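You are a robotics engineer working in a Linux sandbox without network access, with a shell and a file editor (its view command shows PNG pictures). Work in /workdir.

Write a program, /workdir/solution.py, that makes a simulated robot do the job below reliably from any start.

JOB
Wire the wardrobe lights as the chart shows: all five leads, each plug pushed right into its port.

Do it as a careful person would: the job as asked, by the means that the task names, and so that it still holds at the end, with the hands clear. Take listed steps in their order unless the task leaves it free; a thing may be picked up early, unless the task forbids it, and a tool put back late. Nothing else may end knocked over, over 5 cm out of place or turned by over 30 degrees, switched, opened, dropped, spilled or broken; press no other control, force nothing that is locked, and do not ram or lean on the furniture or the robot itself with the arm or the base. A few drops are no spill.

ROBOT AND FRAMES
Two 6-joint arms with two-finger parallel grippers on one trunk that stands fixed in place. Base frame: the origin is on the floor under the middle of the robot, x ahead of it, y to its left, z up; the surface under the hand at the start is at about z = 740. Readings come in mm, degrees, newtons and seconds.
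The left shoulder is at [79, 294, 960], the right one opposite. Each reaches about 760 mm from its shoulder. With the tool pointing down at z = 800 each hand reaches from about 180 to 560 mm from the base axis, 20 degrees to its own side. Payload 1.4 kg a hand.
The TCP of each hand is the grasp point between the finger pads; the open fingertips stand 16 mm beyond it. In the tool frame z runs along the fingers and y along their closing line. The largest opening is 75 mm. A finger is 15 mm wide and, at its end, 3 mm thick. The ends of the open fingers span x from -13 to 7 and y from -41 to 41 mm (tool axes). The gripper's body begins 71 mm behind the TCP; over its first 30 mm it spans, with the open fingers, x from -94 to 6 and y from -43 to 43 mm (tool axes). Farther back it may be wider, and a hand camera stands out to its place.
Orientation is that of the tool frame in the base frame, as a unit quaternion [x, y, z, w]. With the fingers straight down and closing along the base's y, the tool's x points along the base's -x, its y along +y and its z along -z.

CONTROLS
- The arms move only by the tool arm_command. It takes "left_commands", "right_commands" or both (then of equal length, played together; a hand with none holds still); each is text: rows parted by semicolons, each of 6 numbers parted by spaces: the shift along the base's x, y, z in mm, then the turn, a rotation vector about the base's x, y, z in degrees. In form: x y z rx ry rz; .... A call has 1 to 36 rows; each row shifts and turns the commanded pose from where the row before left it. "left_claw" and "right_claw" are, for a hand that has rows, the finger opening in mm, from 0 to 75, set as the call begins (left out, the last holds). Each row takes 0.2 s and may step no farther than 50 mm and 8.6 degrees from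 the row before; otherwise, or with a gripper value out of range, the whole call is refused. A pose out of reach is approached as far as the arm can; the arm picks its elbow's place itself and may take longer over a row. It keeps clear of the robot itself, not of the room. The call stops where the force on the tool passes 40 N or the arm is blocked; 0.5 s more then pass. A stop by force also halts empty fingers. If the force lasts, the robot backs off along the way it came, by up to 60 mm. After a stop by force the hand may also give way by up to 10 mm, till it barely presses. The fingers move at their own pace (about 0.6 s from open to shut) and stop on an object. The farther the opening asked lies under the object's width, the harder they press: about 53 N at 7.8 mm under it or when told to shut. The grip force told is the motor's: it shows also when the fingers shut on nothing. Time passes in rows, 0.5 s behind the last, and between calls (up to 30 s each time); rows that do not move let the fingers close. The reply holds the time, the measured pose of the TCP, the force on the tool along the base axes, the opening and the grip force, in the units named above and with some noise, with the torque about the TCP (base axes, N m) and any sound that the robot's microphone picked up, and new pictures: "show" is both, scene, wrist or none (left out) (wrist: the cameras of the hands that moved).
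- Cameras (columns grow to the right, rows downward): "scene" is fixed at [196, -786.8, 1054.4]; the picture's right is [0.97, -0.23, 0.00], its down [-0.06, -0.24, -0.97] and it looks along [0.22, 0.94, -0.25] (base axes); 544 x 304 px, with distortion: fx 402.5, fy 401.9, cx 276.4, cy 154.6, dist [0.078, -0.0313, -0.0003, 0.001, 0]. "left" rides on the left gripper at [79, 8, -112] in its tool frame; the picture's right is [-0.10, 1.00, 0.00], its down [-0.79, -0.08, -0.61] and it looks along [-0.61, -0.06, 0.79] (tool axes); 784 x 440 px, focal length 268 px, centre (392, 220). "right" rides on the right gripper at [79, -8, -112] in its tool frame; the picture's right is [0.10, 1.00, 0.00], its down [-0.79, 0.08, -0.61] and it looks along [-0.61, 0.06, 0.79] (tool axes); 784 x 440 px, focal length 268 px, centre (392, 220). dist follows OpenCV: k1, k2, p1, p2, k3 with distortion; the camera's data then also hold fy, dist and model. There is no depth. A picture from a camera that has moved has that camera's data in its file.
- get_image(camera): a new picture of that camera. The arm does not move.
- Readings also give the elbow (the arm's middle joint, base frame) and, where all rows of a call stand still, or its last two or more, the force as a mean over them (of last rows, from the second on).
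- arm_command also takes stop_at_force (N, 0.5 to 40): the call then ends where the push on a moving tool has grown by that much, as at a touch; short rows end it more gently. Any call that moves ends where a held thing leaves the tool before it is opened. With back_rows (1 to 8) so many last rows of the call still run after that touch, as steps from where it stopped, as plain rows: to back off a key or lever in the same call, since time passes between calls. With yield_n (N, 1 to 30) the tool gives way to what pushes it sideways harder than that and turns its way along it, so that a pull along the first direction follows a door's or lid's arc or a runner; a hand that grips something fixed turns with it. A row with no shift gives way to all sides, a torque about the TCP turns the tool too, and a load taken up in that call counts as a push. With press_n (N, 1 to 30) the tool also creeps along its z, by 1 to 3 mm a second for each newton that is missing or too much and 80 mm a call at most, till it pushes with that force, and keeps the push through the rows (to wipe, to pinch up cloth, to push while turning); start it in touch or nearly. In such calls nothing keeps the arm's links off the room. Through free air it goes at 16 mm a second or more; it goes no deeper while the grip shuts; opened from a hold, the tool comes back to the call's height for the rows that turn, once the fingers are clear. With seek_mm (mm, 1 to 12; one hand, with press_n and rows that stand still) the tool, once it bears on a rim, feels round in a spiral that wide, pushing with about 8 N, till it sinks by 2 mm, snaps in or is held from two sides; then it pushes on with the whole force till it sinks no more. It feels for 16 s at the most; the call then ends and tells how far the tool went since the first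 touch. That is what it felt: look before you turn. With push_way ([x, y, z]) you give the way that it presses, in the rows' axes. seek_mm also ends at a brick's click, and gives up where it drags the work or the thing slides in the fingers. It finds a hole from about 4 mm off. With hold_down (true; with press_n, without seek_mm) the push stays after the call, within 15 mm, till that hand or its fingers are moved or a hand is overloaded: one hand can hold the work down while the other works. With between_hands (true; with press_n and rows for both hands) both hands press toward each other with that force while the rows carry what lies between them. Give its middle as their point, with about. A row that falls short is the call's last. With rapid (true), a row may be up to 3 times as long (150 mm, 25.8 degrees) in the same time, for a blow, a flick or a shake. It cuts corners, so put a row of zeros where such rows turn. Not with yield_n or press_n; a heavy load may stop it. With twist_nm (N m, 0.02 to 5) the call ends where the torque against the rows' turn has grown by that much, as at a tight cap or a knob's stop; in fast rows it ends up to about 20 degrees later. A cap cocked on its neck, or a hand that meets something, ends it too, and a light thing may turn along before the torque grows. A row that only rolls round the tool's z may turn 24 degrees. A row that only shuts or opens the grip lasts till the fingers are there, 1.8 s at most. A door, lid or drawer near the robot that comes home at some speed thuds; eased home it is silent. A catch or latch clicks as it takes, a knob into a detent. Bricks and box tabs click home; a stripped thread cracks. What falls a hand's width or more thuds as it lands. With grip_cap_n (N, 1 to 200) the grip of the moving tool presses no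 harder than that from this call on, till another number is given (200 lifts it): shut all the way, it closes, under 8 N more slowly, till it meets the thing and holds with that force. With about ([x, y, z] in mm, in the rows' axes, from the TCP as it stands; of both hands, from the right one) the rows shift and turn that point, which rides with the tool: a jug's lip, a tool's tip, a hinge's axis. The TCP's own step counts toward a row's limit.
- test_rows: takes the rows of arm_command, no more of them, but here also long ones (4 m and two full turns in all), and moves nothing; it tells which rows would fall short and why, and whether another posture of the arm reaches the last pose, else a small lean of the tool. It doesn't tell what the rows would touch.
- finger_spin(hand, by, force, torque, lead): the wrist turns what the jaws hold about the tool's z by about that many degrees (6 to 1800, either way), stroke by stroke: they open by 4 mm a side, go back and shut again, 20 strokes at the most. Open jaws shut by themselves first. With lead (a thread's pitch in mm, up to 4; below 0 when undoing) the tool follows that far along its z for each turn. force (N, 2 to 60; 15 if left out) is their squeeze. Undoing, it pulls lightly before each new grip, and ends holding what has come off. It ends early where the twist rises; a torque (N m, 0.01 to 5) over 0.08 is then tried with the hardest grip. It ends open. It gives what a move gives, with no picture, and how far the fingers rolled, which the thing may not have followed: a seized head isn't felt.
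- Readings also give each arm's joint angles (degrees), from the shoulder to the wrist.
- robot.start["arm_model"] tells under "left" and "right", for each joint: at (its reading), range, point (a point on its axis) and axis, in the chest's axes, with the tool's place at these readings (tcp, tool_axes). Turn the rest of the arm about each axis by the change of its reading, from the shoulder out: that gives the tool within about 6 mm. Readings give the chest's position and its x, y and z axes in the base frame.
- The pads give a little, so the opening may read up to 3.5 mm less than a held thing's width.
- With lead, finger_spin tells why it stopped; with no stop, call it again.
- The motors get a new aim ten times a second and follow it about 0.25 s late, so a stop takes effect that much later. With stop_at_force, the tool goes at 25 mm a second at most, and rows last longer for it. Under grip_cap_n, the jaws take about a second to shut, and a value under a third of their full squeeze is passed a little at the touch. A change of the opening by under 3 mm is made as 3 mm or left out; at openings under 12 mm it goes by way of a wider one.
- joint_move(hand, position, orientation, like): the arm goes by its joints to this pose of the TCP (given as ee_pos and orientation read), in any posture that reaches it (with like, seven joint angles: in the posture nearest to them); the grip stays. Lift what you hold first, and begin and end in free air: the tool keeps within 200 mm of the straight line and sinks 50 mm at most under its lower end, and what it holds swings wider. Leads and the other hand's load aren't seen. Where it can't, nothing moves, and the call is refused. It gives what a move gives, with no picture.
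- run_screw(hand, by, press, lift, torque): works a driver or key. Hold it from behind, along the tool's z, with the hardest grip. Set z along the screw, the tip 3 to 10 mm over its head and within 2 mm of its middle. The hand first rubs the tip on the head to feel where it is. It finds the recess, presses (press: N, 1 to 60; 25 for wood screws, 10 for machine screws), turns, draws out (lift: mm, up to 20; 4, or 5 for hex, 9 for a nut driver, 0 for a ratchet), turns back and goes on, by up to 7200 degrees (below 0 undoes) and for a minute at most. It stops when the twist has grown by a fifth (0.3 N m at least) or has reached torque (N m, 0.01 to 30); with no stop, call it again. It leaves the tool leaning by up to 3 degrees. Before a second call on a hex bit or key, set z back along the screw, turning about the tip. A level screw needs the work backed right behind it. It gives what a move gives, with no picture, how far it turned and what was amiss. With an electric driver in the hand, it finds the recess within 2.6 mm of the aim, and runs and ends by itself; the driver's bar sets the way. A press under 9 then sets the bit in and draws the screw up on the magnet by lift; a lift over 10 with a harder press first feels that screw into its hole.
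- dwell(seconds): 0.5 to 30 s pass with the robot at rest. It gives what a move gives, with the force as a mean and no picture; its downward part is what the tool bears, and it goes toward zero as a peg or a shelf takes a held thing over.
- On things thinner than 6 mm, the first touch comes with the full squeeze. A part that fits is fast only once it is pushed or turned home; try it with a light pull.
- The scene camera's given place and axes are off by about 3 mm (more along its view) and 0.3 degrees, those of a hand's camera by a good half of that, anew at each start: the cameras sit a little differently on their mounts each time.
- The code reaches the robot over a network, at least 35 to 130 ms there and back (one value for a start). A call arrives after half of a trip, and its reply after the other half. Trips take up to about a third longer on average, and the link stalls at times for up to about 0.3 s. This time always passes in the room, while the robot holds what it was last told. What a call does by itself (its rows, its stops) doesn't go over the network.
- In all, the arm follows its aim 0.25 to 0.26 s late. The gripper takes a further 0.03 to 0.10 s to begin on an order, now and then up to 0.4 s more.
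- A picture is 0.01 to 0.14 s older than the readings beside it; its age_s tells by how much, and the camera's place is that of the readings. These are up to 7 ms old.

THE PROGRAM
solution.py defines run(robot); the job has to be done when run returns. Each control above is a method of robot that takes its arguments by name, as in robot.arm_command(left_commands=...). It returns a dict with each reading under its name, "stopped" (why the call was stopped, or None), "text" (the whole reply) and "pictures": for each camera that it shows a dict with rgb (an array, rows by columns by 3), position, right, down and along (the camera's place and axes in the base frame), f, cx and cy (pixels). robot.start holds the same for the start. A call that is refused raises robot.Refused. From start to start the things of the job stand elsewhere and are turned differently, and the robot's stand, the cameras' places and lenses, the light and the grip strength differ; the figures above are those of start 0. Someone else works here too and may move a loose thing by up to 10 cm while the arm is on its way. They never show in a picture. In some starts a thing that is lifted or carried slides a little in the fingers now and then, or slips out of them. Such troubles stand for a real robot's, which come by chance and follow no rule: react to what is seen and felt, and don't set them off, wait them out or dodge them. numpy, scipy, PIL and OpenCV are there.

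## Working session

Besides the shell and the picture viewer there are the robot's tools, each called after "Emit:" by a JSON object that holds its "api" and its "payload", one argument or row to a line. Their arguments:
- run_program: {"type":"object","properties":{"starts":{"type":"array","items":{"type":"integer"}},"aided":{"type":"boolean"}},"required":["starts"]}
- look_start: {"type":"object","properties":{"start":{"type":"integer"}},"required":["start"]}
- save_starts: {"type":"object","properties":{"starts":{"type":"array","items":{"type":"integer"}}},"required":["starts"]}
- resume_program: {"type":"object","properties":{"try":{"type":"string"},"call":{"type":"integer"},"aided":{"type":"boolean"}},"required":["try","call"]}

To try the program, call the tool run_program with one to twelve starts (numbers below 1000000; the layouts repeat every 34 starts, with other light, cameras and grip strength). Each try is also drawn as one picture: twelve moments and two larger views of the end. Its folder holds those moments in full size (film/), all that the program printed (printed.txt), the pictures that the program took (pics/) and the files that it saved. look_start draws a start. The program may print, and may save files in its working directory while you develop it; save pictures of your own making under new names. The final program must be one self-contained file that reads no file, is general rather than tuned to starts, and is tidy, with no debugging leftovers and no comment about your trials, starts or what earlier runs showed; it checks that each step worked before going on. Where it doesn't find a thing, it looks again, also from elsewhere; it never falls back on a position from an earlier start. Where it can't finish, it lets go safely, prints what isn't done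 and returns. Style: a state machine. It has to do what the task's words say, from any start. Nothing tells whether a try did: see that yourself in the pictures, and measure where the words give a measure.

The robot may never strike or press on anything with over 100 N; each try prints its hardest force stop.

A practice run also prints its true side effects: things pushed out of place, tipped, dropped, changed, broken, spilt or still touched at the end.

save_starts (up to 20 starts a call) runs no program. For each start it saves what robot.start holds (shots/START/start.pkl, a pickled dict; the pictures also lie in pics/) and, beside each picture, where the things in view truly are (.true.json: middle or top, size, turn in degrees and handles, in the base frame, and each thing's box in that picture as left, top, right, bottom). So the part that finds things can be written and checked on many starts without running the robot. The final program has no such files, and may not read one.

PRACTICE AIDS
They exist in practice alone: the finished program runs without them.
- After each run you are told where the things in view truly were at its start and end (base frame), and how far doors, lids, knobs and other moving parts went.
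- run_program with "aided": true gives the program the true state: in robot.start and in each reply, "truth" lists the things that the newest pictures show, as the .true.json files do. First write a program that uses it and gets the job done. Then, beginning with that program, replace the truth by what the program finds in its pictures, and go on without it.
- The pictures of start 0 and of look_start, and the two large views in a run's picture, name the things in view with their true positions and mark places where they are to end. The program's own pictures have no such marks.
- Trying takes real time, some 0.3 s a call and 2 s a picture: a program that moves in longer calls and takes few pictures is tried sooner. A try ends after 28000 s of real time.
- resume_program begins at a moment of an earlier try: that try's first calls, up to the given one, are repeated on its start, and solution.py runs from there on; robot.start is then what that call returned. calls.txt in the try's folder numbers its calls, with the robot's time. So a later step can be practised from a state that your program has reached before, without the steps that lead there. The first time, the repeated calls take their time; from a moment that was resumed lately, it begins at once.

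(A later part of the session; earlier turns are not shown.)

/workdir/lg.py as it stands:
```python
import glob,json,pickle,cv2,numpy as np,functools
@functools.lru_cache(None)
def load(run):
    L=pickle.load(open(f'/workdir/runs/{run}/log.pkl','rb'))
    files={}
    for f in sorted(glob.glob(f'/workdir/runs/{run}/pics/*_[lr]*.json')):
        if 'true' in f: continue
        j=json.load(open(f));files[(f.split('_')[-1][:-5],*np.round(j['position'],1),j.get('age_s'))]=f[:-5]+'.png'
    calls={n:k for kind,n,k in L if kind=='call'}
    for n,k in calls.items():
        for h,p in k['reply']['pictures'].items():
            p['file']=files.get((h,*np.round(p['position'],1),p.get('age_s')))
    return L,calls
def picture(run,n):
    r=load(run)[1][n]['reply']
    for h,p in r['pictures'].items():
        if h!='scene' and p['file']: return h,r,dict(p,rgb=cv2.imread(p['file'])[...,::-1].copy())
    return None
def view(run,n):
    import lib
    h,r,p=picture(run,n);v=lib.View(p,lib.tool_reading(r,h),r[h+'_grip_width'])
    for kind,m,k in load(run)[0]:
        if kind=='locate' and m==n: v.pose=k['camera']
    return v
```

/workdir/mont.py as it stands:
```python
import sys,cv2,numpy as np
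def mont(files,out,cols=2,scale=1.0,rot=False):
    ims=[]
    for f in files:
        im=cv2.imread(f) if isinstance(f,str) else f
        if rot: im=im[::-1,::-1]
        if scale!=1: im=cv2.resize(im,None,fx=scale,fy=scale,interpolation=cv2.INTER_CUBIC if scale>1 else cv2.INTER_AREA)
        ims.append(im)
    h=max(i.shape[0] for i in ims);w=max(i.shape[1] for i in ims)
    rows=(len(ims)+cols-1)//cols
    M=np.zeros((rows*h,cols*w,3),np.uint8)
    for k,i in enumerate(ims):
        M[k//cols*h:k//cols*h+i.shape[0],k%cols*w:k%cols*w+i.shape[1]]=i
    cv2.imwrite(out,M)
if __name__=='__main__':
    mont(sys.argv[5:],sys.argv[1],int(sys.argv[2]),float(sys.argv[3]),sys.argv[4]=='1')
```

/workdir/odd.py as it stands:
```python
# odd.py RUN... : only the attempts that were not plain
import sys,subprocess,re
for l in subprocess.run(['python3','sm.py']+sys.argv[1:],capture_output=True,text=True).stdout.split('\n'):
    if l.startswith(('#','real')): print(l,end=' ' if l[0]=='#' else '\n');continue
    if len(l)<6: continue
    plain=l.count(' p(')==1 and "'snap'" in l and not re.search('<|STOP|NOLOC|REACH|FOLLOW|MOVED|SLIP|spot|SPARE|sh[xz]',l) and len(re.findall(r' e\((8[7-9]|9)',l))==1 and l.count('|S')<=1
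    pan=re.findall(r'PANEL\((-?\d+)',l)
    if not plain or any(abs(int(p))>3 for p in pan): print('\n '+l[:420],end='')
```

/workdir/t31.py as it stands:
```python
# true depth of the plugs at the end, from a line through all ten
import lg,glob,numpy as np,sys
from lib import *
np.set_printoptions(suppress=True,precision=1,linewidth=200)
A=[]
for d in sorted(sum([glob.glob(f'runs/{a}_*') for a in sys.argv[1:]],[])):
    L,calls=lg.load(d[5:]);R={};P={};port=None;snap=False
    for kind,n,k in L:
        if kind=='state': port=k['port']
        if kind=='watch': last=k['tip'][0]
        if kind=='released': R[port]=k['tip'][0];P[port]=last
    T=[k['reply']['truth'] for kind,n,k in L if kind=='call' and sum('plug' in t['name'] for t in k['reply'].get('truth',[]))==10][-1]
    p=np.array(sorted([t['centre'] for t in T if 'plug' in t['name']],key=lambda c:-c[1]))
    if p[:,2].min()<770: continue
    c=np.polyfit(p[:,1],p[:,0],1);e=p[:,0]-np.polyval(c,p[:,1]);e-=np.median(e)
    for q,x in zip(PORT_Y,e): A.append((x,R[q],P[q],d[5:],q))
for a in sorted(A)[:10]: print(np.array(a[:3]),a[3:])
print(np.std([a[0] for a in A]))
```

```bash
cd /workdir && python3 odd.py 019_start7166 019_start9208; echo; python3 t31.py 019
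```

```text
##### 019_start7166 
 24 SPLITTER IN: l g(-6.8 0.2 -1.6)0.53 h0 e(82.6 3.2 -1.5) e(93.6 -0.2 0.2) 'snap' p(99.2 0.4 0.3) p(99.1 0.4 0.5) R(99.1 -0.1 0.0)0.80 B(50 -100)(3 -0 16) |S
 47 SWITCH OUT: l g(-4.5 0.2 -3.1)0.56 h44 shz-1.2 e(83.1 0.5 -0.1) e(90.5 -0.0 0.8) shx0.0 e(84.4 1.6 1.4) e(88.3 1.0 -1.6) shx1.3 e(83.4 -0.8 1.8) e(92.0 0.4 0.1) 'snap' p(99.1 0.2 -0.2) p(99.2 -0.1 -0.2) R(99.3 0.1 -0.0)0.71 B(60 -20)(4 0 16) |S
 73 DRIVER OUT: l g(-4.0 0.1 -2.0)0.80 h-0 e(83.8 2.1 -0.9) e(93.5 -0.2 0.6) 'snap' p(99.0 -0.1 0.6) p(99.0 -0.1 0.4) R(99.2 0.3 -0.1)0.77 B(0 150)(5 1 13) |S
 199 LIGHT 2: r g(-5.5 0.3 0.4)0.86 h-13 e(83.7 1.8 0.6) e(92.4 0.3 0.6) 'snap' p(99.4 0.4 0.7) R(99.9 -0.1 0.1)0.91 B(-10 -40)(6 -2 14) |S <FINISH@219>real 1970
##### 019_start9208 
 3 SPLITTER 1: l g(-4.0 0.7 0.9)0.85 h1 e(84.9 -0.3 -0.8) e(89.6 3.0 -2.7) shx0.0 e(83.7 0.1 -0.6) e(93.4 0.6 1.0) 'snap' p(99.0 0.5 0.6) p(99.0 0.5 0.5) R(99.6 0.3 0.2)0.91 B(-20 -120)(4 1 14) |S
 50 SWITCH OUT: l g(-5.7 1.4 0.6)0.70 h43 shz-0.5 e(84.0 -0.6 1.6) e(93.0 0.0 0.9) 'snap' p(98.5 0.4 1.0) p(98.6 0.3 1.1) R(99.2 0.0 -0.0)0.76 B(-40 30)(4 -1 14) |S
 72 DRIVER OUT: l g(-4.7 0.7 0.6)0.68 h0 e(83.1 -1.5 0.1) e(93.5 0.1 0.7) 'snap' p(99.1 0.4 0.6) p(99.3 0.5 0.6) R(99.9 0.3 0.1)0.76 B(-100 180)(6 1 14) |S
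 114 LIGHT 1: r g(-4.7 -1.1 0.9)0.87 h19 SLIP@121(-0.8 -0.0 3.5)0.74 e(84.7 0.6 -0.8) e(93.2 -0.5 0.0) 'snap' p(99.8 -0.6 -0.1) R(99.7 -0.0 0.2)0.90 B(-30 10)(4 -1 13) |S
 136 SPLITTER 2: r g(-4.7 -1.2 0.7)0.81 h0 e(83.7 0.1 -0.1) e(93.6 -0.3 0.3) 'snap' p(98.8 0.0 0.2) p(99.3 -0.3 0.2) R(99.4 0.0 0.2)0.93 B(-70 160)(6 -1 16) |S
 179 SPLITTER 3: r g(-4.5 -1.3 0.2)0.61 h-3 e(83.0 -1.4 -1.8) e(95.1 0.0 -0.9) p(98.3 0.4 -0.9) p(98.4 0.2 -1.0) p(98.3 0.3 -0.9) R(97.4 -0.1 0.3)0.91 B(-70 120)(5 -1 14) |S
 203 SPLITTER 3: r g(-6.4 -1.8 -3.0)0.88 h0 'snap' p(98.9 0.1 -0.1) p(99.0 0.0 -0.3) R(99.1 -0.1 0.2)0.91 B(0 130)(4 -2 11) |S
 222 LIGHT 2: r g(-3.5 -1.1 0.4)0.78 h-15 e(84.3 1.2 -1.4) e(92.8 0.1 1.3) 'snap' p(98.4 0.3 1.0) p(98.4 0.4 1.3) R(100.0 -0.1 0.2)0.91 B(-40 -90)(4 -2 12) |S <FINISH@244>real 2080

[ -0.6  99.5 100. ] ('019_start7166', 'SPLITTER 2')
[-0.3 99.7 99.9] ('019_start7166', 'SPLITTER 1')
[-0.3 99.9 99.6] ('019_start9208', 'SPLITTER IN')
[-0.2 99.2 98.6] ('019_start9208', 'SWITCH OUT')
[-0.2 99.8 99.3] ('019_start9208', 'LIGHT 3')
[-0.1 99.1 99.1] ('019_start7166', 'SPLITTER IN')
[-0.1 99.3 99.2] ('019_start7166', 'SWITCH OUT')
[ -0.1 100.3 100. ] ('019_start7166', 'LIGHT 3')
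[ -0.  100.   98.4] ('019_start9208', 'LIGHT 2')
[-0.  99.3 99.6] ('019_start9208', 'SWITCH IN')
0.2443480869506451
```

View /workdir/runs/019_start9208/film.png

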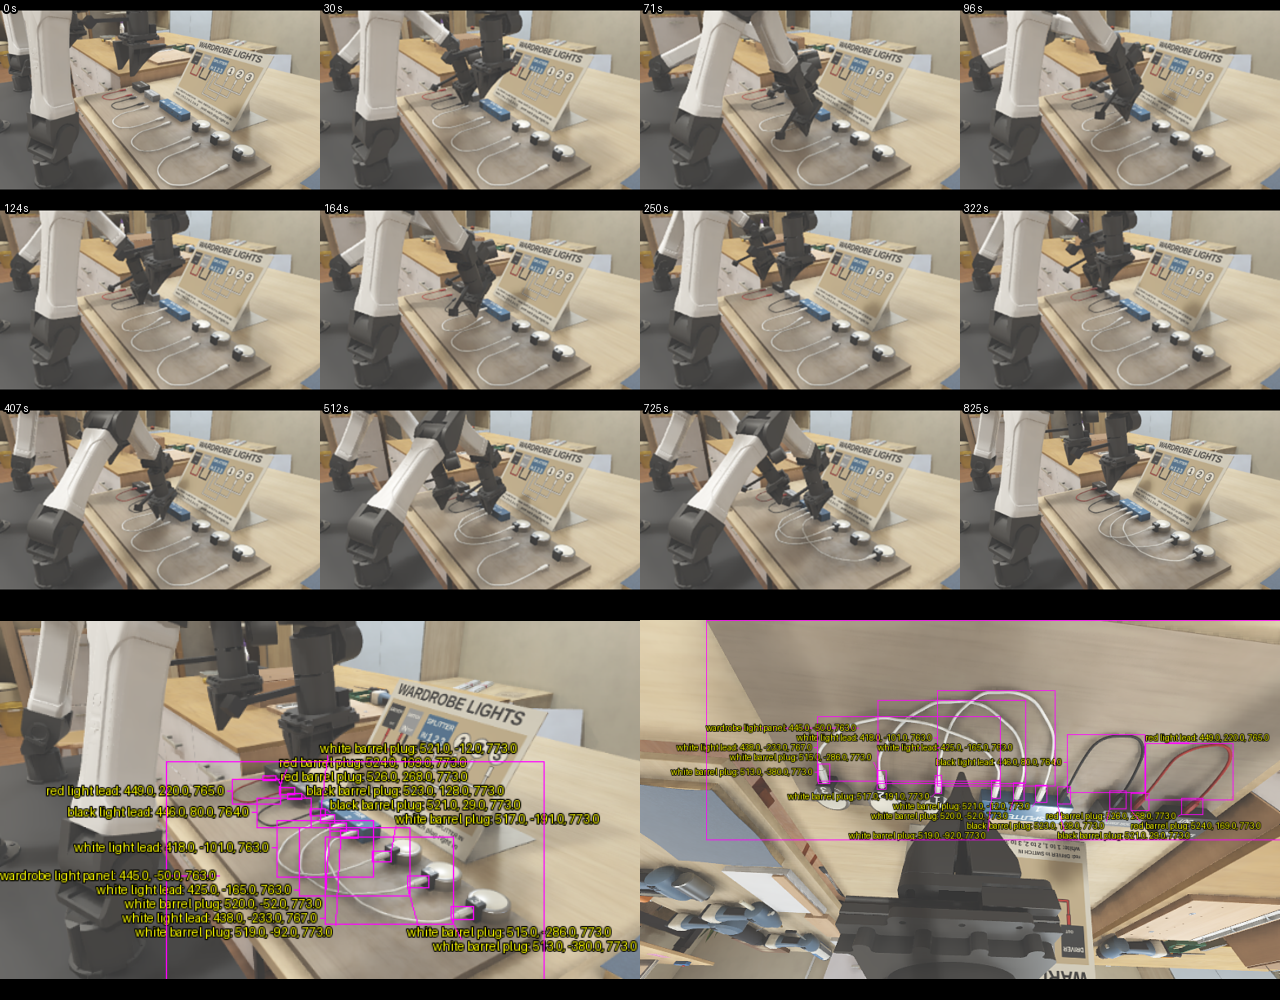

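```bash
cd /workdir && cat chart.py; ls shots | tr '\n' ' '; ls -la v | tail -30
```

```text
import json,pickle,numpy as np,cv2
from mont import mont
def proj(p,P):
    P=np.asarray(P,float).reshape(-1,3)-np.array(p['position'])
    X=np.stack([P@np.array(p['right']),P@np.array(p['down']),P@np.array(p['along'])],1)
    K=np.array([[p['f'],0,p['cx']],[0,p.get('fy',p['f']),p['cy']],[0,0,1]])
    return cv2.projectPoints(X,np.zeros(3),np.zeros(3),K,np.array(p.get('dist',np.zeros(5)),float))[0].reshape(-1,2)
ims=[]
for s in range(34):
    d=pickle.load(open(f'shots/{s}/start.pkl','rb'))
    T={}
    for c in ['scene','left','right']:
        for t in json.load(open(f'shots/{s}/pics/000_{c}.true.json'))['things']:
            T[(t['name'],tuple(t['centre']))]=t
    pl=np.array([t['centre'] for t in T.values() if 'plug' in t['name']])
    c=pl.mean(0)
    p=d['pictures']['scene']
    u=proj(p,[c[0]+210,c[1]-90,850])[0]
    dist=np.linalg.norm(np.array([c[0]+210,c[1]-90,850])-p['position'])
    r=p['f']*230/dist
    M=np.array([[150/r,0,150-u[0]*150/r],[0,150/r,120-u[1]*150/r]])*1.0
    im=cv2.warpAffine(p['rgb'][...,::-1],M,(300,260),flags=cv2.INTER_CUBIC)
    cv2.putText(im,str(s),(3,15),0,0.5,(0,0,255),2)
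    ims.append(im)
mont(ims,'v/a.png',6)
0 1 10 11 12 13 14 15 16 17 18 19 2 20 21 22 23 24 25 26 27 28 29 3 30 31 32 33 4 5 6 7 8 9 total 2088
drwxr-xr-x  2 agent agent    4096 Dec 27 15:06 .
drwxr-xr-x 12 agent agent    4096 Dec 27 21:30 ..
-rw-r--r--  1 agent agent  481147 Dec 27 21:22 a.png
-rw-r--r--  1 agent agent 1644929 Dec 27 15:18 b.png
```

```bash
cd /workdir && python3 chart.py
```

```text
(no output)
```

View /workdir/v/a.png

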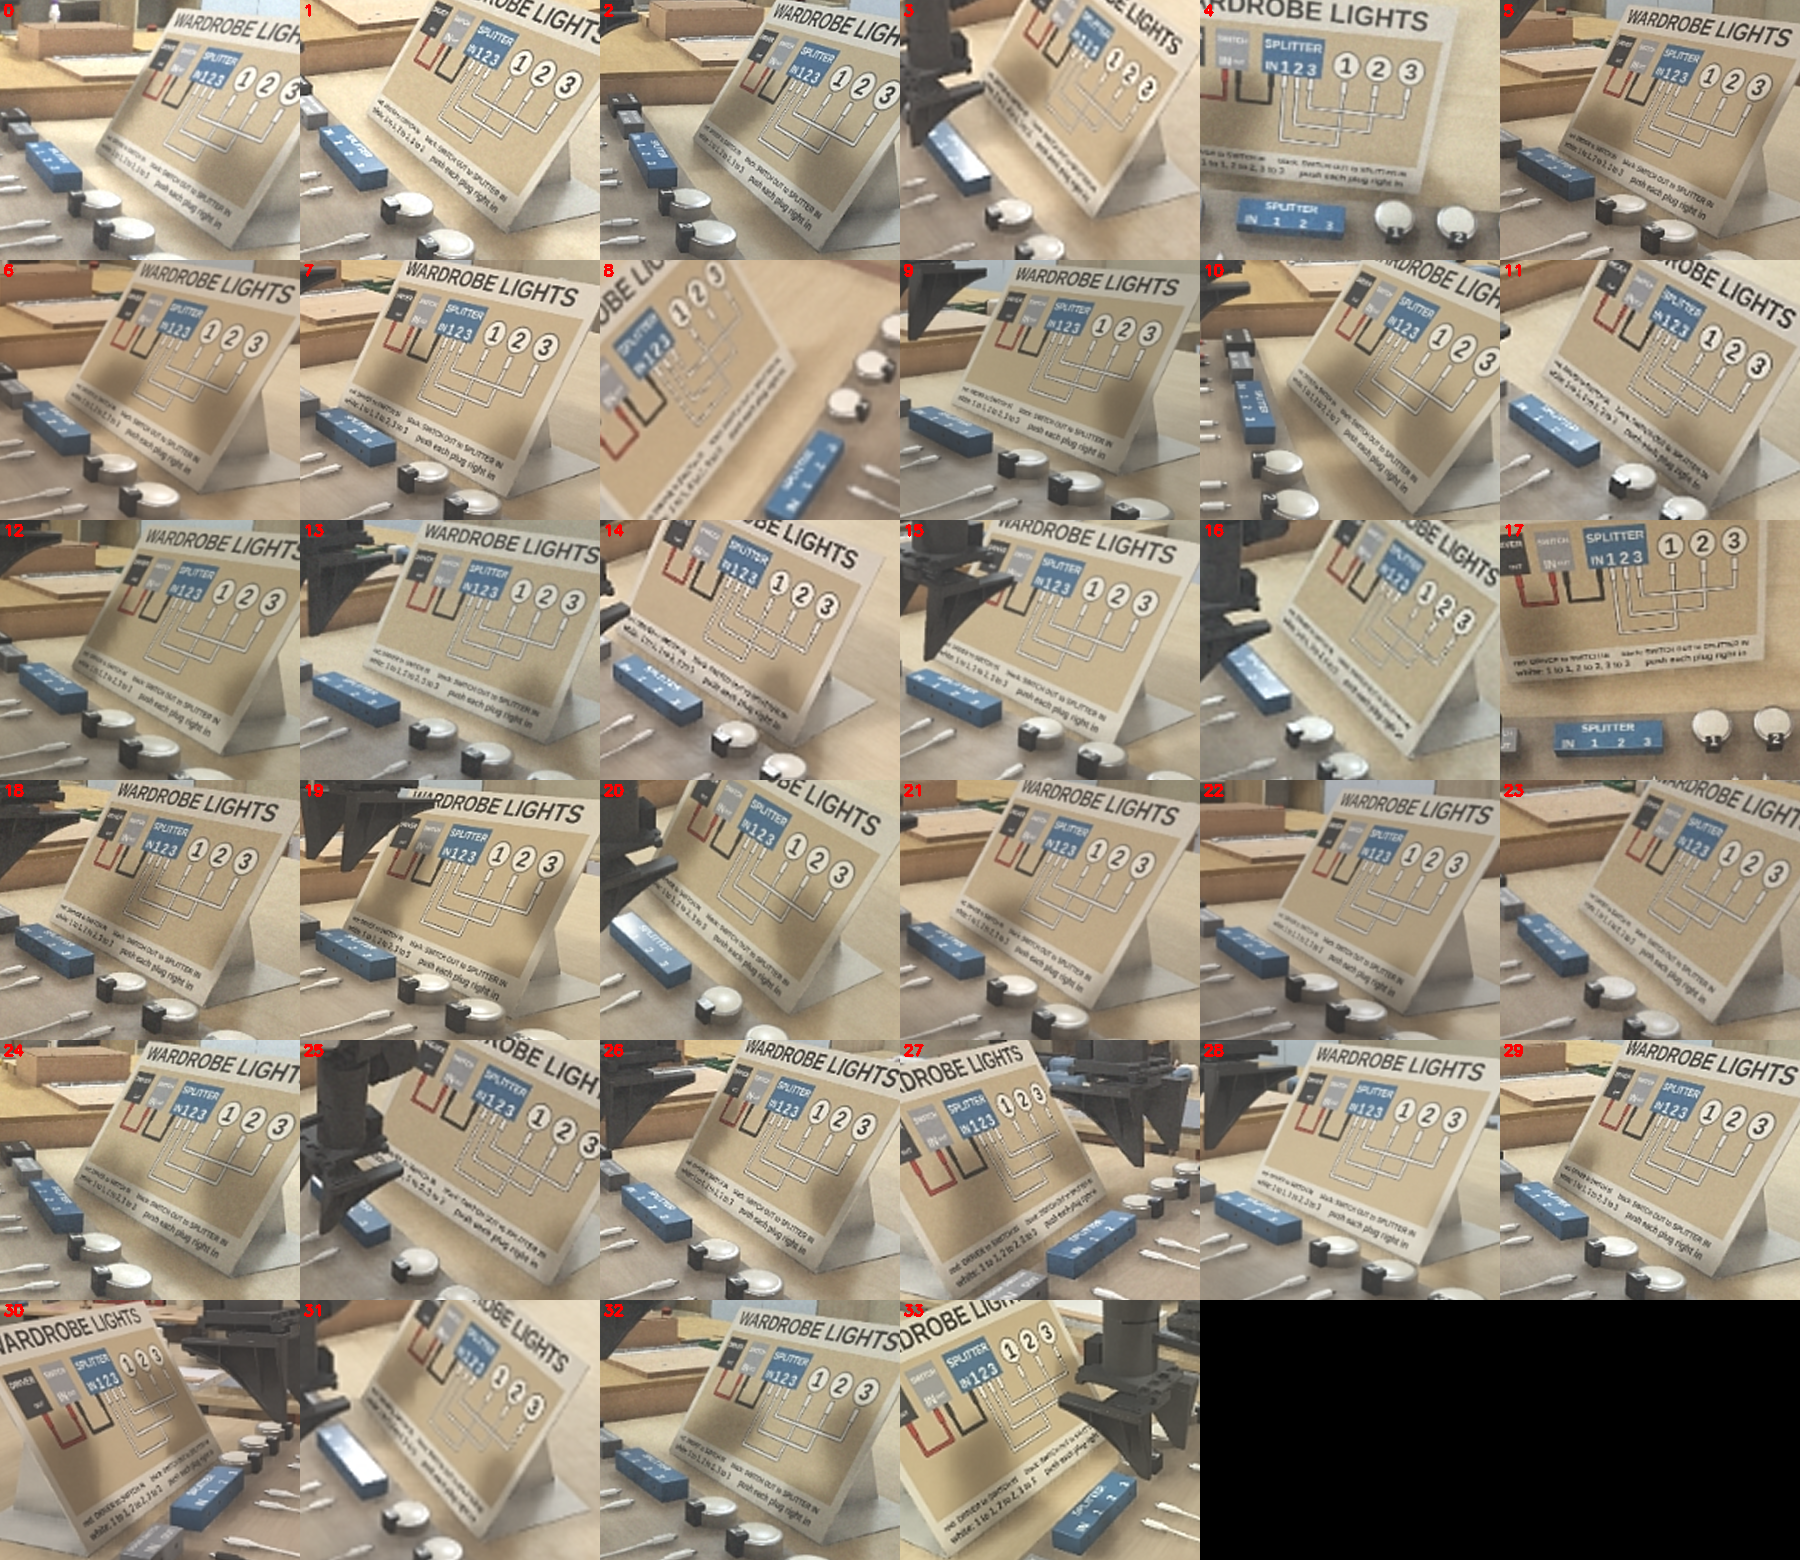

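Emit:
{"api": "run_program", "payload": {
  "starts": [10230,11285,12340,13395,14416,15472,16527,17583],
  "aided": true
}}

```text
start 10230: the program ran to its end; ended at 742 s after 213 calls; force stops 0; side effects: none; picture: runs/020_start10230/film.png
truly, at the start (base frame, mm): red light lead middle [306.0, 280.0, 758.0]; red barrel plug middle [383.0, 321.0, 760.0], turned -89.0 degrees; red barrel plug middle [384.0, 241.0, 760.0], turned -89.0 degrees; black light lead middle [309.0, 160.0, 758.0]; black barrel plug middle [385.0, 201.0, 760.0], turned -89.0 degrees; black barrel plug middle [387.0, 121.0, 760.0], turned -89.0 degrees; white light lead middle [283.0, 14.0, 757.0]; white barrel plug middle [388.0, 78.0, 760.0], turned -89.0 degrees; white barrel plug middle [390.0, -46.0, 760.0], turned -89.0 degrees; white light lead middle [287.0, -156.0, 757.0]; white barrel plug middle [391.0, -92.0, 760.0], turned -89.0 degrees; white barrel plug middle [394.0, -216.0, 760.0], turned -89.0 degrees; white light lead middle [291.0, -326.0, 757.0]; white barrel plug middle [395.0, -262.0, 760.0], turned -89.0 degrees; white barrel plug middle [397.0, -386.0, 760.0], turned -89.0 degrees; wardrobe light panel middle [360.0, -45.0, 763.0], turned -89.0 degrees
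truly, at the end (base frame, mm): red light lead middle [354.0, 226.0, 764.0]; red barrel plug middle [429.0, 277.0, 773.0], turned -88.0 degrees; red barrel plug middle [431.0, 177.0, 773.0], turned -89.0 degrees; black light lead middle [357.0, 85.0, 764.0]; black barrel plug middle [432.0, 137.0, 773.0], turned -88.0 degrees; black barrel plug middle [434.0, 37.0, 773.0], turned -89.0 degrees; white light lead middle [335.0, -96.0, 763.0]; white barrel plug middle [435.0, -3.0, 773.0], turned -88.0 degrees; white barrel plug middle [438.0, -183.0, 772.0], turned -89.0 degrees; white light lead middle [345.0, -159.0, 762.0]; white barrel plug middle [436.0, -43.0, 773.0], turned -88.0 degrees; white barrel plug middle [440.0, -278.0, 773.0], turned -89.0 degrees; white light lead middle [362.0, -229.0, 766.0]; white barrel plug middle [436.0, -83.0, 773.0], turned -88.0 degrees; white barrel plug middle [442.0, -372.0, 773.0], turned -90.0 degrees; wardrobe light panel middle [360.0, -44.0, 763.0], turned -89.0 degrees
All five leads are plugged in.

start 11285: the program ran to its end; ended at 737 s after 214 calls; force stops 0; side effects: none; picture: runs/020_start11285/film.png
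truly, at the start (base frame, mm): red light lead middle [358.0, 331.0, 758.0]; red barrel plug middle [436.0, 369.0, 760.0], turned -91.0 degrees; red barrel plug middle [434.0, 289.0, 760.0], turned -91.0 degrees; black light lead middle [355.0, 210.0, 758.0]; black barrel plug middle [433.0, 249.0, 760.0], turned -91.0 degrees; black barrel plug middle [432.0, 169.0, 760.0], turned -91.0 degrees; white light lead middle [324.0, 66.0, 757.0]; white barrel plug middle [431.0, 126.0, 760.0], turned -91.0 degrees; white barrel plug middle [429.0, 2.0, 760.0], turned -91.0 degrees; white light lead middle [321.0, -104.0, 757.0]; white barrel plug middle [428.0, -44.0, 760.0], turned -91.0 degrees; white barrel plug middle [425.0, -168.0, 760.0], turned -91.0 degrees; white light lead middle [318.0, -274.0, 757.0]; white barrel plug middle [425.0, -214.0, 760.0], turned -91.0 degrees; white barrel plug middle [422.0, -338.0, 760.0], turned -91.0 degrees; wardrobe light panel middle [399.0, 4.0, 763.0], turned -91.0 degrees
truly, at the end (base frame, mm): red light lead middle [403.0, 275.0, 765.0]; red barrel plug middle [480.0, 323.0, 773.0], turned -91.0 degrees; red barrel plug middle [478.0, 223.0, 773.0], turned -91.0 degrees; black light lead middle [400.0, 135.0, 764.0]; black barrel plug middle [477.0, 183.0, 773.0], turned -91.0 degrees; black barrel plug middle [475.0, 83.0, 773.0], turned -91.0 degrees; white light lead middle [372.0, -46.0, 763.0]; white barrel plug middle [475.0, 43.0, 773.0], turned -91.0 degrees; white barrel plug middle [471.0, -137.0, 773.0], turned -91.0 degrees; white light lead middle [379.0, -110.0, 762.0]; white barrel plug middle [474.0, 3.0, 773.0], turned -90.0 degrees; white barrel plug middle [469.0, -232.0, 772.0], turned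 -91.0 degrees; white light lead middle [392.0, -179.0, 766.0]; white barrel plug middle [473.0, -37.0, 773.0], turned -91.0 degrees; white barrel plug middle [467.0, -326.0, 773.0], turned -94.0 degrees; wardrobe light panel middle [399.0, 5.0, 763.0], turned -91.0 degrees
All five leads are plugged in.

start 12340: the program ran to its end; ended at 764 s after 219 calls; force stops 0; side effects: none; picture: runs/020_start12340/film.png
truly, at the start (base frame, mm): red light lead middle [292.0, 303.0, 758.0]; red barrel plug middle [370.0, 342.0, 760.0], turned -91.0 degrees; red barrel plug middle [369.0, 262.0, 760.0], turned -90.0 degrees; black light lead middle [291.0, 183.0, 758.0]; black barrel plug middle [368.0, 222.0, 760.0], turned -91.0 degrees; black barrel plug middle [368.0, 142.0, 760.0], turned -90.0 degrees; white light lead middle [261.0, 38.0, 757.0]; white barrel plug middle [367.0, 99.0, 760.0], turned -91.0 degrees; white barrel plug middle [366.0, -25.0, 760.0], turned -91.0 degrees; white light lead middle [260.0, -132.0, 757.0]; white barrel plug middle [366.0, -71.0, 760.0], turned -91.0 degrees; white barrel plug middle [364.0, -195.0, 760.0], turned -91.0 degrees; white light lead middle [258.0, -302.0, 757.0]; white barrel plug middle [364.0, -241.0, 760.0], turned -91.0 degrees; white barrel plug middle [363.0, -365.0, 760.0], turned -91.0 degrees; wardrobe light panel middle [336.0, -22.0, 763.0], turned -91.0 degrees
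truly, at the end (base frame, mm): red light lead middle [338.0, 248.0, 764.0]; red barrel plug middle [414.0, 297.0, 773.0], turned -90.0 degrees; red barrel plug middle [413.0, 197.0, 773.0], turned -91.0 degrees; black light lead middle [336.0, 108.0, 764.0]; black barrel plug middle [413.0, 157.0, 773.0], turned -90.0 degrees; black barrel plug middle [411.0, 57.0, 773.0], turned -91.0 degrees; white light lead middle [309.0, -73.0, 763.0]; white barrel plug middle [410.0, 17.0, 773.0], turned -90.0 degrees; white barrel plug middle [409.0, -163.0, 772.0], turned -91.0 degrees; white light lead middle [317.0, -137.0, 762.0]; white barrel plug middle [411.0, -23.0, 773.0], turned -90.0 degrees; white barrel plug middle [409.0, -258.0, 773.0], turned -91.0 degrees; white light lead middle [332.0, -207.0, 766.0]; white barrel plug middle [411.0, -63.0, 773.0], turned -90.0 degrees; white barrel plug middle [408.0, -352.0, 773.0], turned -92.0 degrees; wardrobe light panel middle [336.0, -22.0, 763.0], turned -91.0 degrees
All five leads are plugged in.

start 13395: the program ran to its end; ended at 750 s after 213 calls; force stops 0; side effects: none; picture: runs/020_start13395/film.png
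truly, at the start (base frame, mm): red light lead middle [283.0, 343.0, 758.0]; red barrel plug middle [358.0, 387.0, 760.0], turned -87.0 degrees; red barrel plug middle [363.0, 307.0, 760.0], turned -87.0 degrees; black light lead middle [290.0, 223.0, 758.0]; black barrel plug middle [365.0, 267.0, 760.0], turned -87.0 degrees; black barrel plug middle [369.0, 187.0, 760.0], turned -87.0 degrees; white light lead middle [269.0, 77.0, 757.0]; white barrel plug middle [371.0, 144.0, 760.0], turned -87.0 degrees; white barrel plug middle [378.0, 21.0, 760.0], turned -87.0 degrees; white light lead middle [278.0, -93.0, 757.0]; white barrel plug middle [380.0, -25.0, 760.0], turned -87.0 degrees; white barrel plug middle [387.0, -149.0, 760.0], turned -87.0 degrees; white light lead middle [287.0, -263.0, 757.0]; white barrel plug middle [389.0, -195.0, 760.0], turned -87.0 degrees; white barrel plug middle [396.0, -319.0, 760.0], turned -87.0 degrees; wardrobe light panel middle [347.0, 21.0, 763.0], turned -87.0 degrees
truly, at the end (base frame, mm): red light lead middle [333.0, 291.0, 764.0]; red barrel plug middle [406.0, 344.0, 773.0], turned -86.0 degrees; red barrel plug middle [411.0, 245.0, 773.0], turned -87.0 degrees; black light lead middle [340.0, 151.0, 765.0]; black barrel plug middle [413.0, 205.0, 773.0], turned -87.0 degrees; black barrel plug middle [419.0, 105.0, 773.0], turned -87.0 degrees; white light lead middle [325.0, -31.0, 763.0]; white barrel plug middle [421.0, 65.0, 773.0], turned -87.0 degrees; white barrel plug middle [430.0, -115.0, 772.0], turned -87.0 degrees; white light lead middle [336.0, -94.0, 762.0]; white barrel plug middle [423.0, 25.0, 773.0], turned -87.0 degrees; white barrel plug middle [435.0, -210.0, 772.0], turned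 -87.0 degrees; white light lead middle [355.0, -163.0, 766.0]; white barrel plug middle [425.0, -15.0, 773.0], turned -87.0 degrees; white barrel plug middle [440.0, -304.0, 773.0], turned -89.0 degrees; wardrobe light panel middle [348.0, 21.0, 763.0], turned -87.0 degrees
All five leads are plugged in.

start 14416: the program ran to its end; ended at 763 s after 218 calls; force stops 0; side effects: none; picture: runs/020_start14416/film.png
truly, at the start (base frame, mm): red light lead middle [302.0, 351.0, 758.0]; red barrel plug middle [379.0, 390.0, 760.0], turned -90.0 degrees; red barrel plug middle [379.0, 310.0, 760.0], turned -90.0 degrees; black light lead middle [301.0, 231.0, 758.0]; black barrel plug middle [379.0, 270.0, 760.0], turned -90.0 degrees; black barrel plug middle [378.0, 190.0, 760.0], turned -90.0 degrees; white light lead middle [272.0, 86.0, 757.0]; white barrel plug middle [378.0, 147.0, 760.0], turned -90.0 degrees; white barrel plug middle [377.0, 23.0, 760.0], turned -90.0 degrees; white light lead middle [271.0, -84.0, 757.0]; white barrel plug middle [377.0, -23.0, 760.0], turned -90.0 degrees; white barrel plug middle [376.0, -147.0, 760.0], turned -90.0 degrees; white light lead middle [270.0, -254.0, 757.0]; white barrel plug middle [376.0, -193.0, 760.0], turned -90.0 degrees; white barrel plug middle [375.0, -317.0, 760.0], turned -90.0 degrees; wardrobe light panel middle [347.0, 26.0, 763.0], turned -90.0 degrees
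truly, at the end (base frame, mm): red light lead middle [348.0, 296.0, 764.0]; red barrel plug middle [424.0, 345.0, 773.0], turned -90.0 degrees; red barrel plug middle [423.0, 245.0, 773.0], turned -91.0 degrees; black light lead middle [347.0, 155.0, 764.0]; black barrel plug middle [423.0, 205.0, 773.0], turned -90.0 degrees; black barrel plug middle [423.0, 105.0, 773.0], turned -91.0 degrees; white light lead middle [321.0, -24.0, 763.0]; white barrel plug middle [423.0, 65.0, 773.0], turned -90.0 degrees; white barrel plug middle [421.0, -115.0, 772.0], turned -90.0 degrees; white light lead middle [329.0, -90.0, 763.0]; white barrel plug middle [422.0, 25.0, 773.0], turned -90.0 degrees; white barrel plug middle [421.0, -210.0, 774.0], turned -90.0 degrees; white light lead middle [344.0, -159.0, 768.0]; white barrel plug middle [422.0, -15.0, 773.0], turned -90.0 degrees; white barrel plug middle [420.0, -305.0, 773.0], turned -91.0 degrees; wardrobe light panel middle [347.0, 26.0, 763.0], turned -90.0 degrees
All five leads are plugged in.

start 15472: the program ran to its end; ended at 754 s after 214 calls; force stops 0; side effects: none; picture: runs/020_start15472/film.png
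truly, at the start (base frame, mm): red light lead middle [298.0, 292.0, 758.0]; red barrel plug middle [375.0, 333.0, 760.0], turned -89.0 degrees; red barrel plug middle [376.0, 253.0, 760.0], turned -89.0 degrees; black light lead middle [299.0, 172.0, 758.0]; black barrel plug middle [376.0, 213.0, 760.0], turned -89.0 degrees; black barrel plug middle [377.0, 133.0, 760.0], turned -89.0 degrees; white light lead middle [273.0, 27.0, 757.0]; white barrel plug middle [378.0, 90.0, 760.0], turned -89.0 degrees; white barrel plug middle [379.0, -34.0, 760.0], turned -89.0 degrees; white light lead middle [275.0, -143.0, 757.0]; white barrel plug middle [380.0, -80.0, 760.0], turned -89.0 degrees; white barrel plug middle [382.0, -204.0, 760.0], turned -89.0 degrees; white light lead middle [277.0, -313.0, 757.0]; white barrel plug middle [382.0, -250.0, 760.0], turned -89.0 degrees; white barrel plug middle [384.0, -374.0, 760.0], turned -89.0 degrees; wardrobe light panel middle [349.0, -32.0, 763.0], turned -89.0 degrees
truly, at the end (base frame, mm): red light lead middle [345.0, 238.0, 764.0]; red barrel plug middle [420.0, 288.0, 773.0], turned -89.0 degrees; red barrel plug middle [422.0, 189.0, 773.0], turned -90.0 degrees; black light lead middle [346.0, 98.0, 764.0]; black barrel plug middle [422.0, 149.0, 773.0], turned -89.0 degrees; black barrel plug middle [422.0, 49.0, 773.0], turned -90.0 degrees; white light lead middle [324.0, -83.0, 763.0]; white barrel plug middle [424.0, 9.0, 773.0], turned -89.0 degrees; white barrel plug middle [426.0, -171.0, 772.0], turned -89.0 degrees; white light lead middle [334.0, -146.0, 762.0]; white barrel plug middle [424.0, -32.0, 773.0], turned -88.0 degrees; white barrel plug middle [427.0, -266.0, 773.0], turned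 -90.0 degrees; white light lead middle [349.0, -217.0, 767.0]; white barrel plug middle [425.0, -72.0, 773.0], turned -89.0 degrees; white barrel plug middle [429.0, -361.0, 773.0], turned -90.0 degrees; wardrobe light panel middle [349.0, -32.0, 763.0], turned -89.0 degrees
All five leads are plugged in.

start 16527: the program ran to its end; ended at 744 s after 220 calls; force stops 0; side effects: none; picture: runs/020_start16527/film.png
truly, at the start (base frame, mm): red light lead middle [337.0, 266.0, 758.0]; red barrel plug middle [415.0, 306.0, 760.0], turned -90.0 degrees; red barrel plug middle [415.0, 226.0, 760.0], turned -90.0 degrees; black light lead middle [337.0, 146.0, 758.0]; black barrel plug middle [415.0, 186.0, 760.0], turned -90.0 degrees; black barrel plug middle [415.0, 106.0, 760.0], turned -90.0 degrees; white light lead middle [310.0, 1.0, 757.0]; white barrel plug middle [415.0, 63.0, 760.0], turned -90.0 degrees; white barrel plug middle [415.0, -61.0, 760.0], turned -90.0 degrees; white light lead middle [310.0, -169.0, 757.0]; white barrel plug middle [415.0, -107.0, 760.0], turned -90.0 degrees; white barrel plug middle [416.0, -231.0, 760.0], turned -90.0 degrees; white light lead middle [310.0, -339.0, 757.0]; white barrel plug middle [416.0, -277.0, 760.0], turned -90.0 degrees; white barrel plug middle [416.0, -401.0, 760.0], turned -90.0 degrees; wardrobe light panel middle [385.0, -59.0, 763.0], turned -90.0 degrees
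truly, at the end (base frame, mm): red light lead middle [384.0, 211.0, 764.0]; red barrel plug middle [460.0, 261.0, 773.0], turned -89.0 degrees; red barrel plug middle [460.0, 161.0, 773.0], turned -90.0 degrees; black light lead middle [384.0, 71.0, 764.0]; black barrel plug middle [460.0, 121.0, 773.0], turned -89.0 degrees; black barrel plug middle [460.0, 21.0, 773.0], turned -91.0 degrees; white light lead middle [359.0, -111.0, 763.0]; white barrel plug middle [460.0, -19.0, 773.0], turned -89.0 degrees; white barrel plug middle [461.0, -199.0, 773.0], turned -91.0 degrees; white light lead middle [368.0, -174.0, 763.0]; white barrel plug middle [460.0, -59.0, 773.0], turned -90.0 degrees; white barrel plug middle [461.0, -294.0, 773.0], turned -90.0 degrees; white light lead middle [383.0, -244.0, 767.0]; white barrel plug middle [460.0, -99.0, 773.0], turned -89.0 degrees; white barrel plug middle [461.0, -389.0, 773.0], turned -91.0 degrees; wardrobe light panel middle [385.0, -59.0, 763.0], turned -90.0 degrees
All five leads are plugged in.

start 17583: the program ran to its end; ended at 756 s after 211 calls; force stops 0; side effects: none; picture: runs/020_start17583/film.png
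truly, at the start (base frame, mm): red light lead middle [289.0, 188.0, 758.0]; red barrel plug middle [364.0, 230.0, 760.0], turned -88.0 degrees; red barrel plug middle [367.0, 150.0, 760.0], turned -88.0 degrees; black light lead middle [293.0, 68.0, 758.0]; black barrel plug middle [369.0, 110.0, 760.0], turned -88.0 degrees; black barrel plug middle [372.0, 30.0, 760.0], turned -88.0 degrees; white light lead middle [270.0, -78.0, 757.0]; white barrel plug middle [373.0, -13.0, 760.0], turned -88.0 degrees; white barrel plug middle [377.0, -137.0, 760.0], turned -88.0 degrees; white light lead middle [276.0, -248.0, 757.0]; white barrel plug middle [379.0, -183.0, 760.0], turned -88.0 degrees; white barrel plug middle [383.0, -307.0, 760.0], turned -88.0 degrees; white light lead middle [282.0, -418.0, 757.0]; white barrel plug middle [385.0, -353.0, 760.0], turned -88.0 degrees; white barrel plug middle [389.0, -476.0, 760.0], turned -88.0 degrees; wardrobe light panel middle [347.0, -136.0, 763.0], turned -88.0 degrees
truly, at the end (base frame, mm): red light lead middle [337.0, 134.0, 765.0]; red barrel plug middle [411.0, 187.0, 773.0], turned -88.0 degrees; red barrel plug middle [415.0, 87.0, 773.0], turned -88.0 degrees; black light lead middle [342.0, -6.0, 765.0]; black barrel plug middle [416.0, 47.0, 773.0], turned -88.0 degrees; black barrel plug middle [420.0, -53.0, 773.0], turned -88.0 degrees; white light lead middle [323.0, -188.0, 763.0]; white barrel plug middle [421.0, -93.0, 773.0], turned -88.0 degrees; white barrel plug middle [427.0, -273.0, 773.0], turned -88.0 degrees; white light lead middle [334.0, -251.0, 762.0]; white barrel plug middle [422.0, -133.0, 773.0], turned -88.0 degrees; white barrel plug middle [431.0, -368.0, 773.0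], turned -88.0 degrees; white light lead middle [352.0, -321.0, 767.0]; white barrel plug middle [424.0, -173.0, 773.0], turned -88.0 degrees; white barrel plug middle [434.0, -463.0, 773.0], turned -89.0 degrees; wardrobe light panel middle [347.0, -136.0, 763.0], turned -88.0 degrees
All five leads are plugged in.
```

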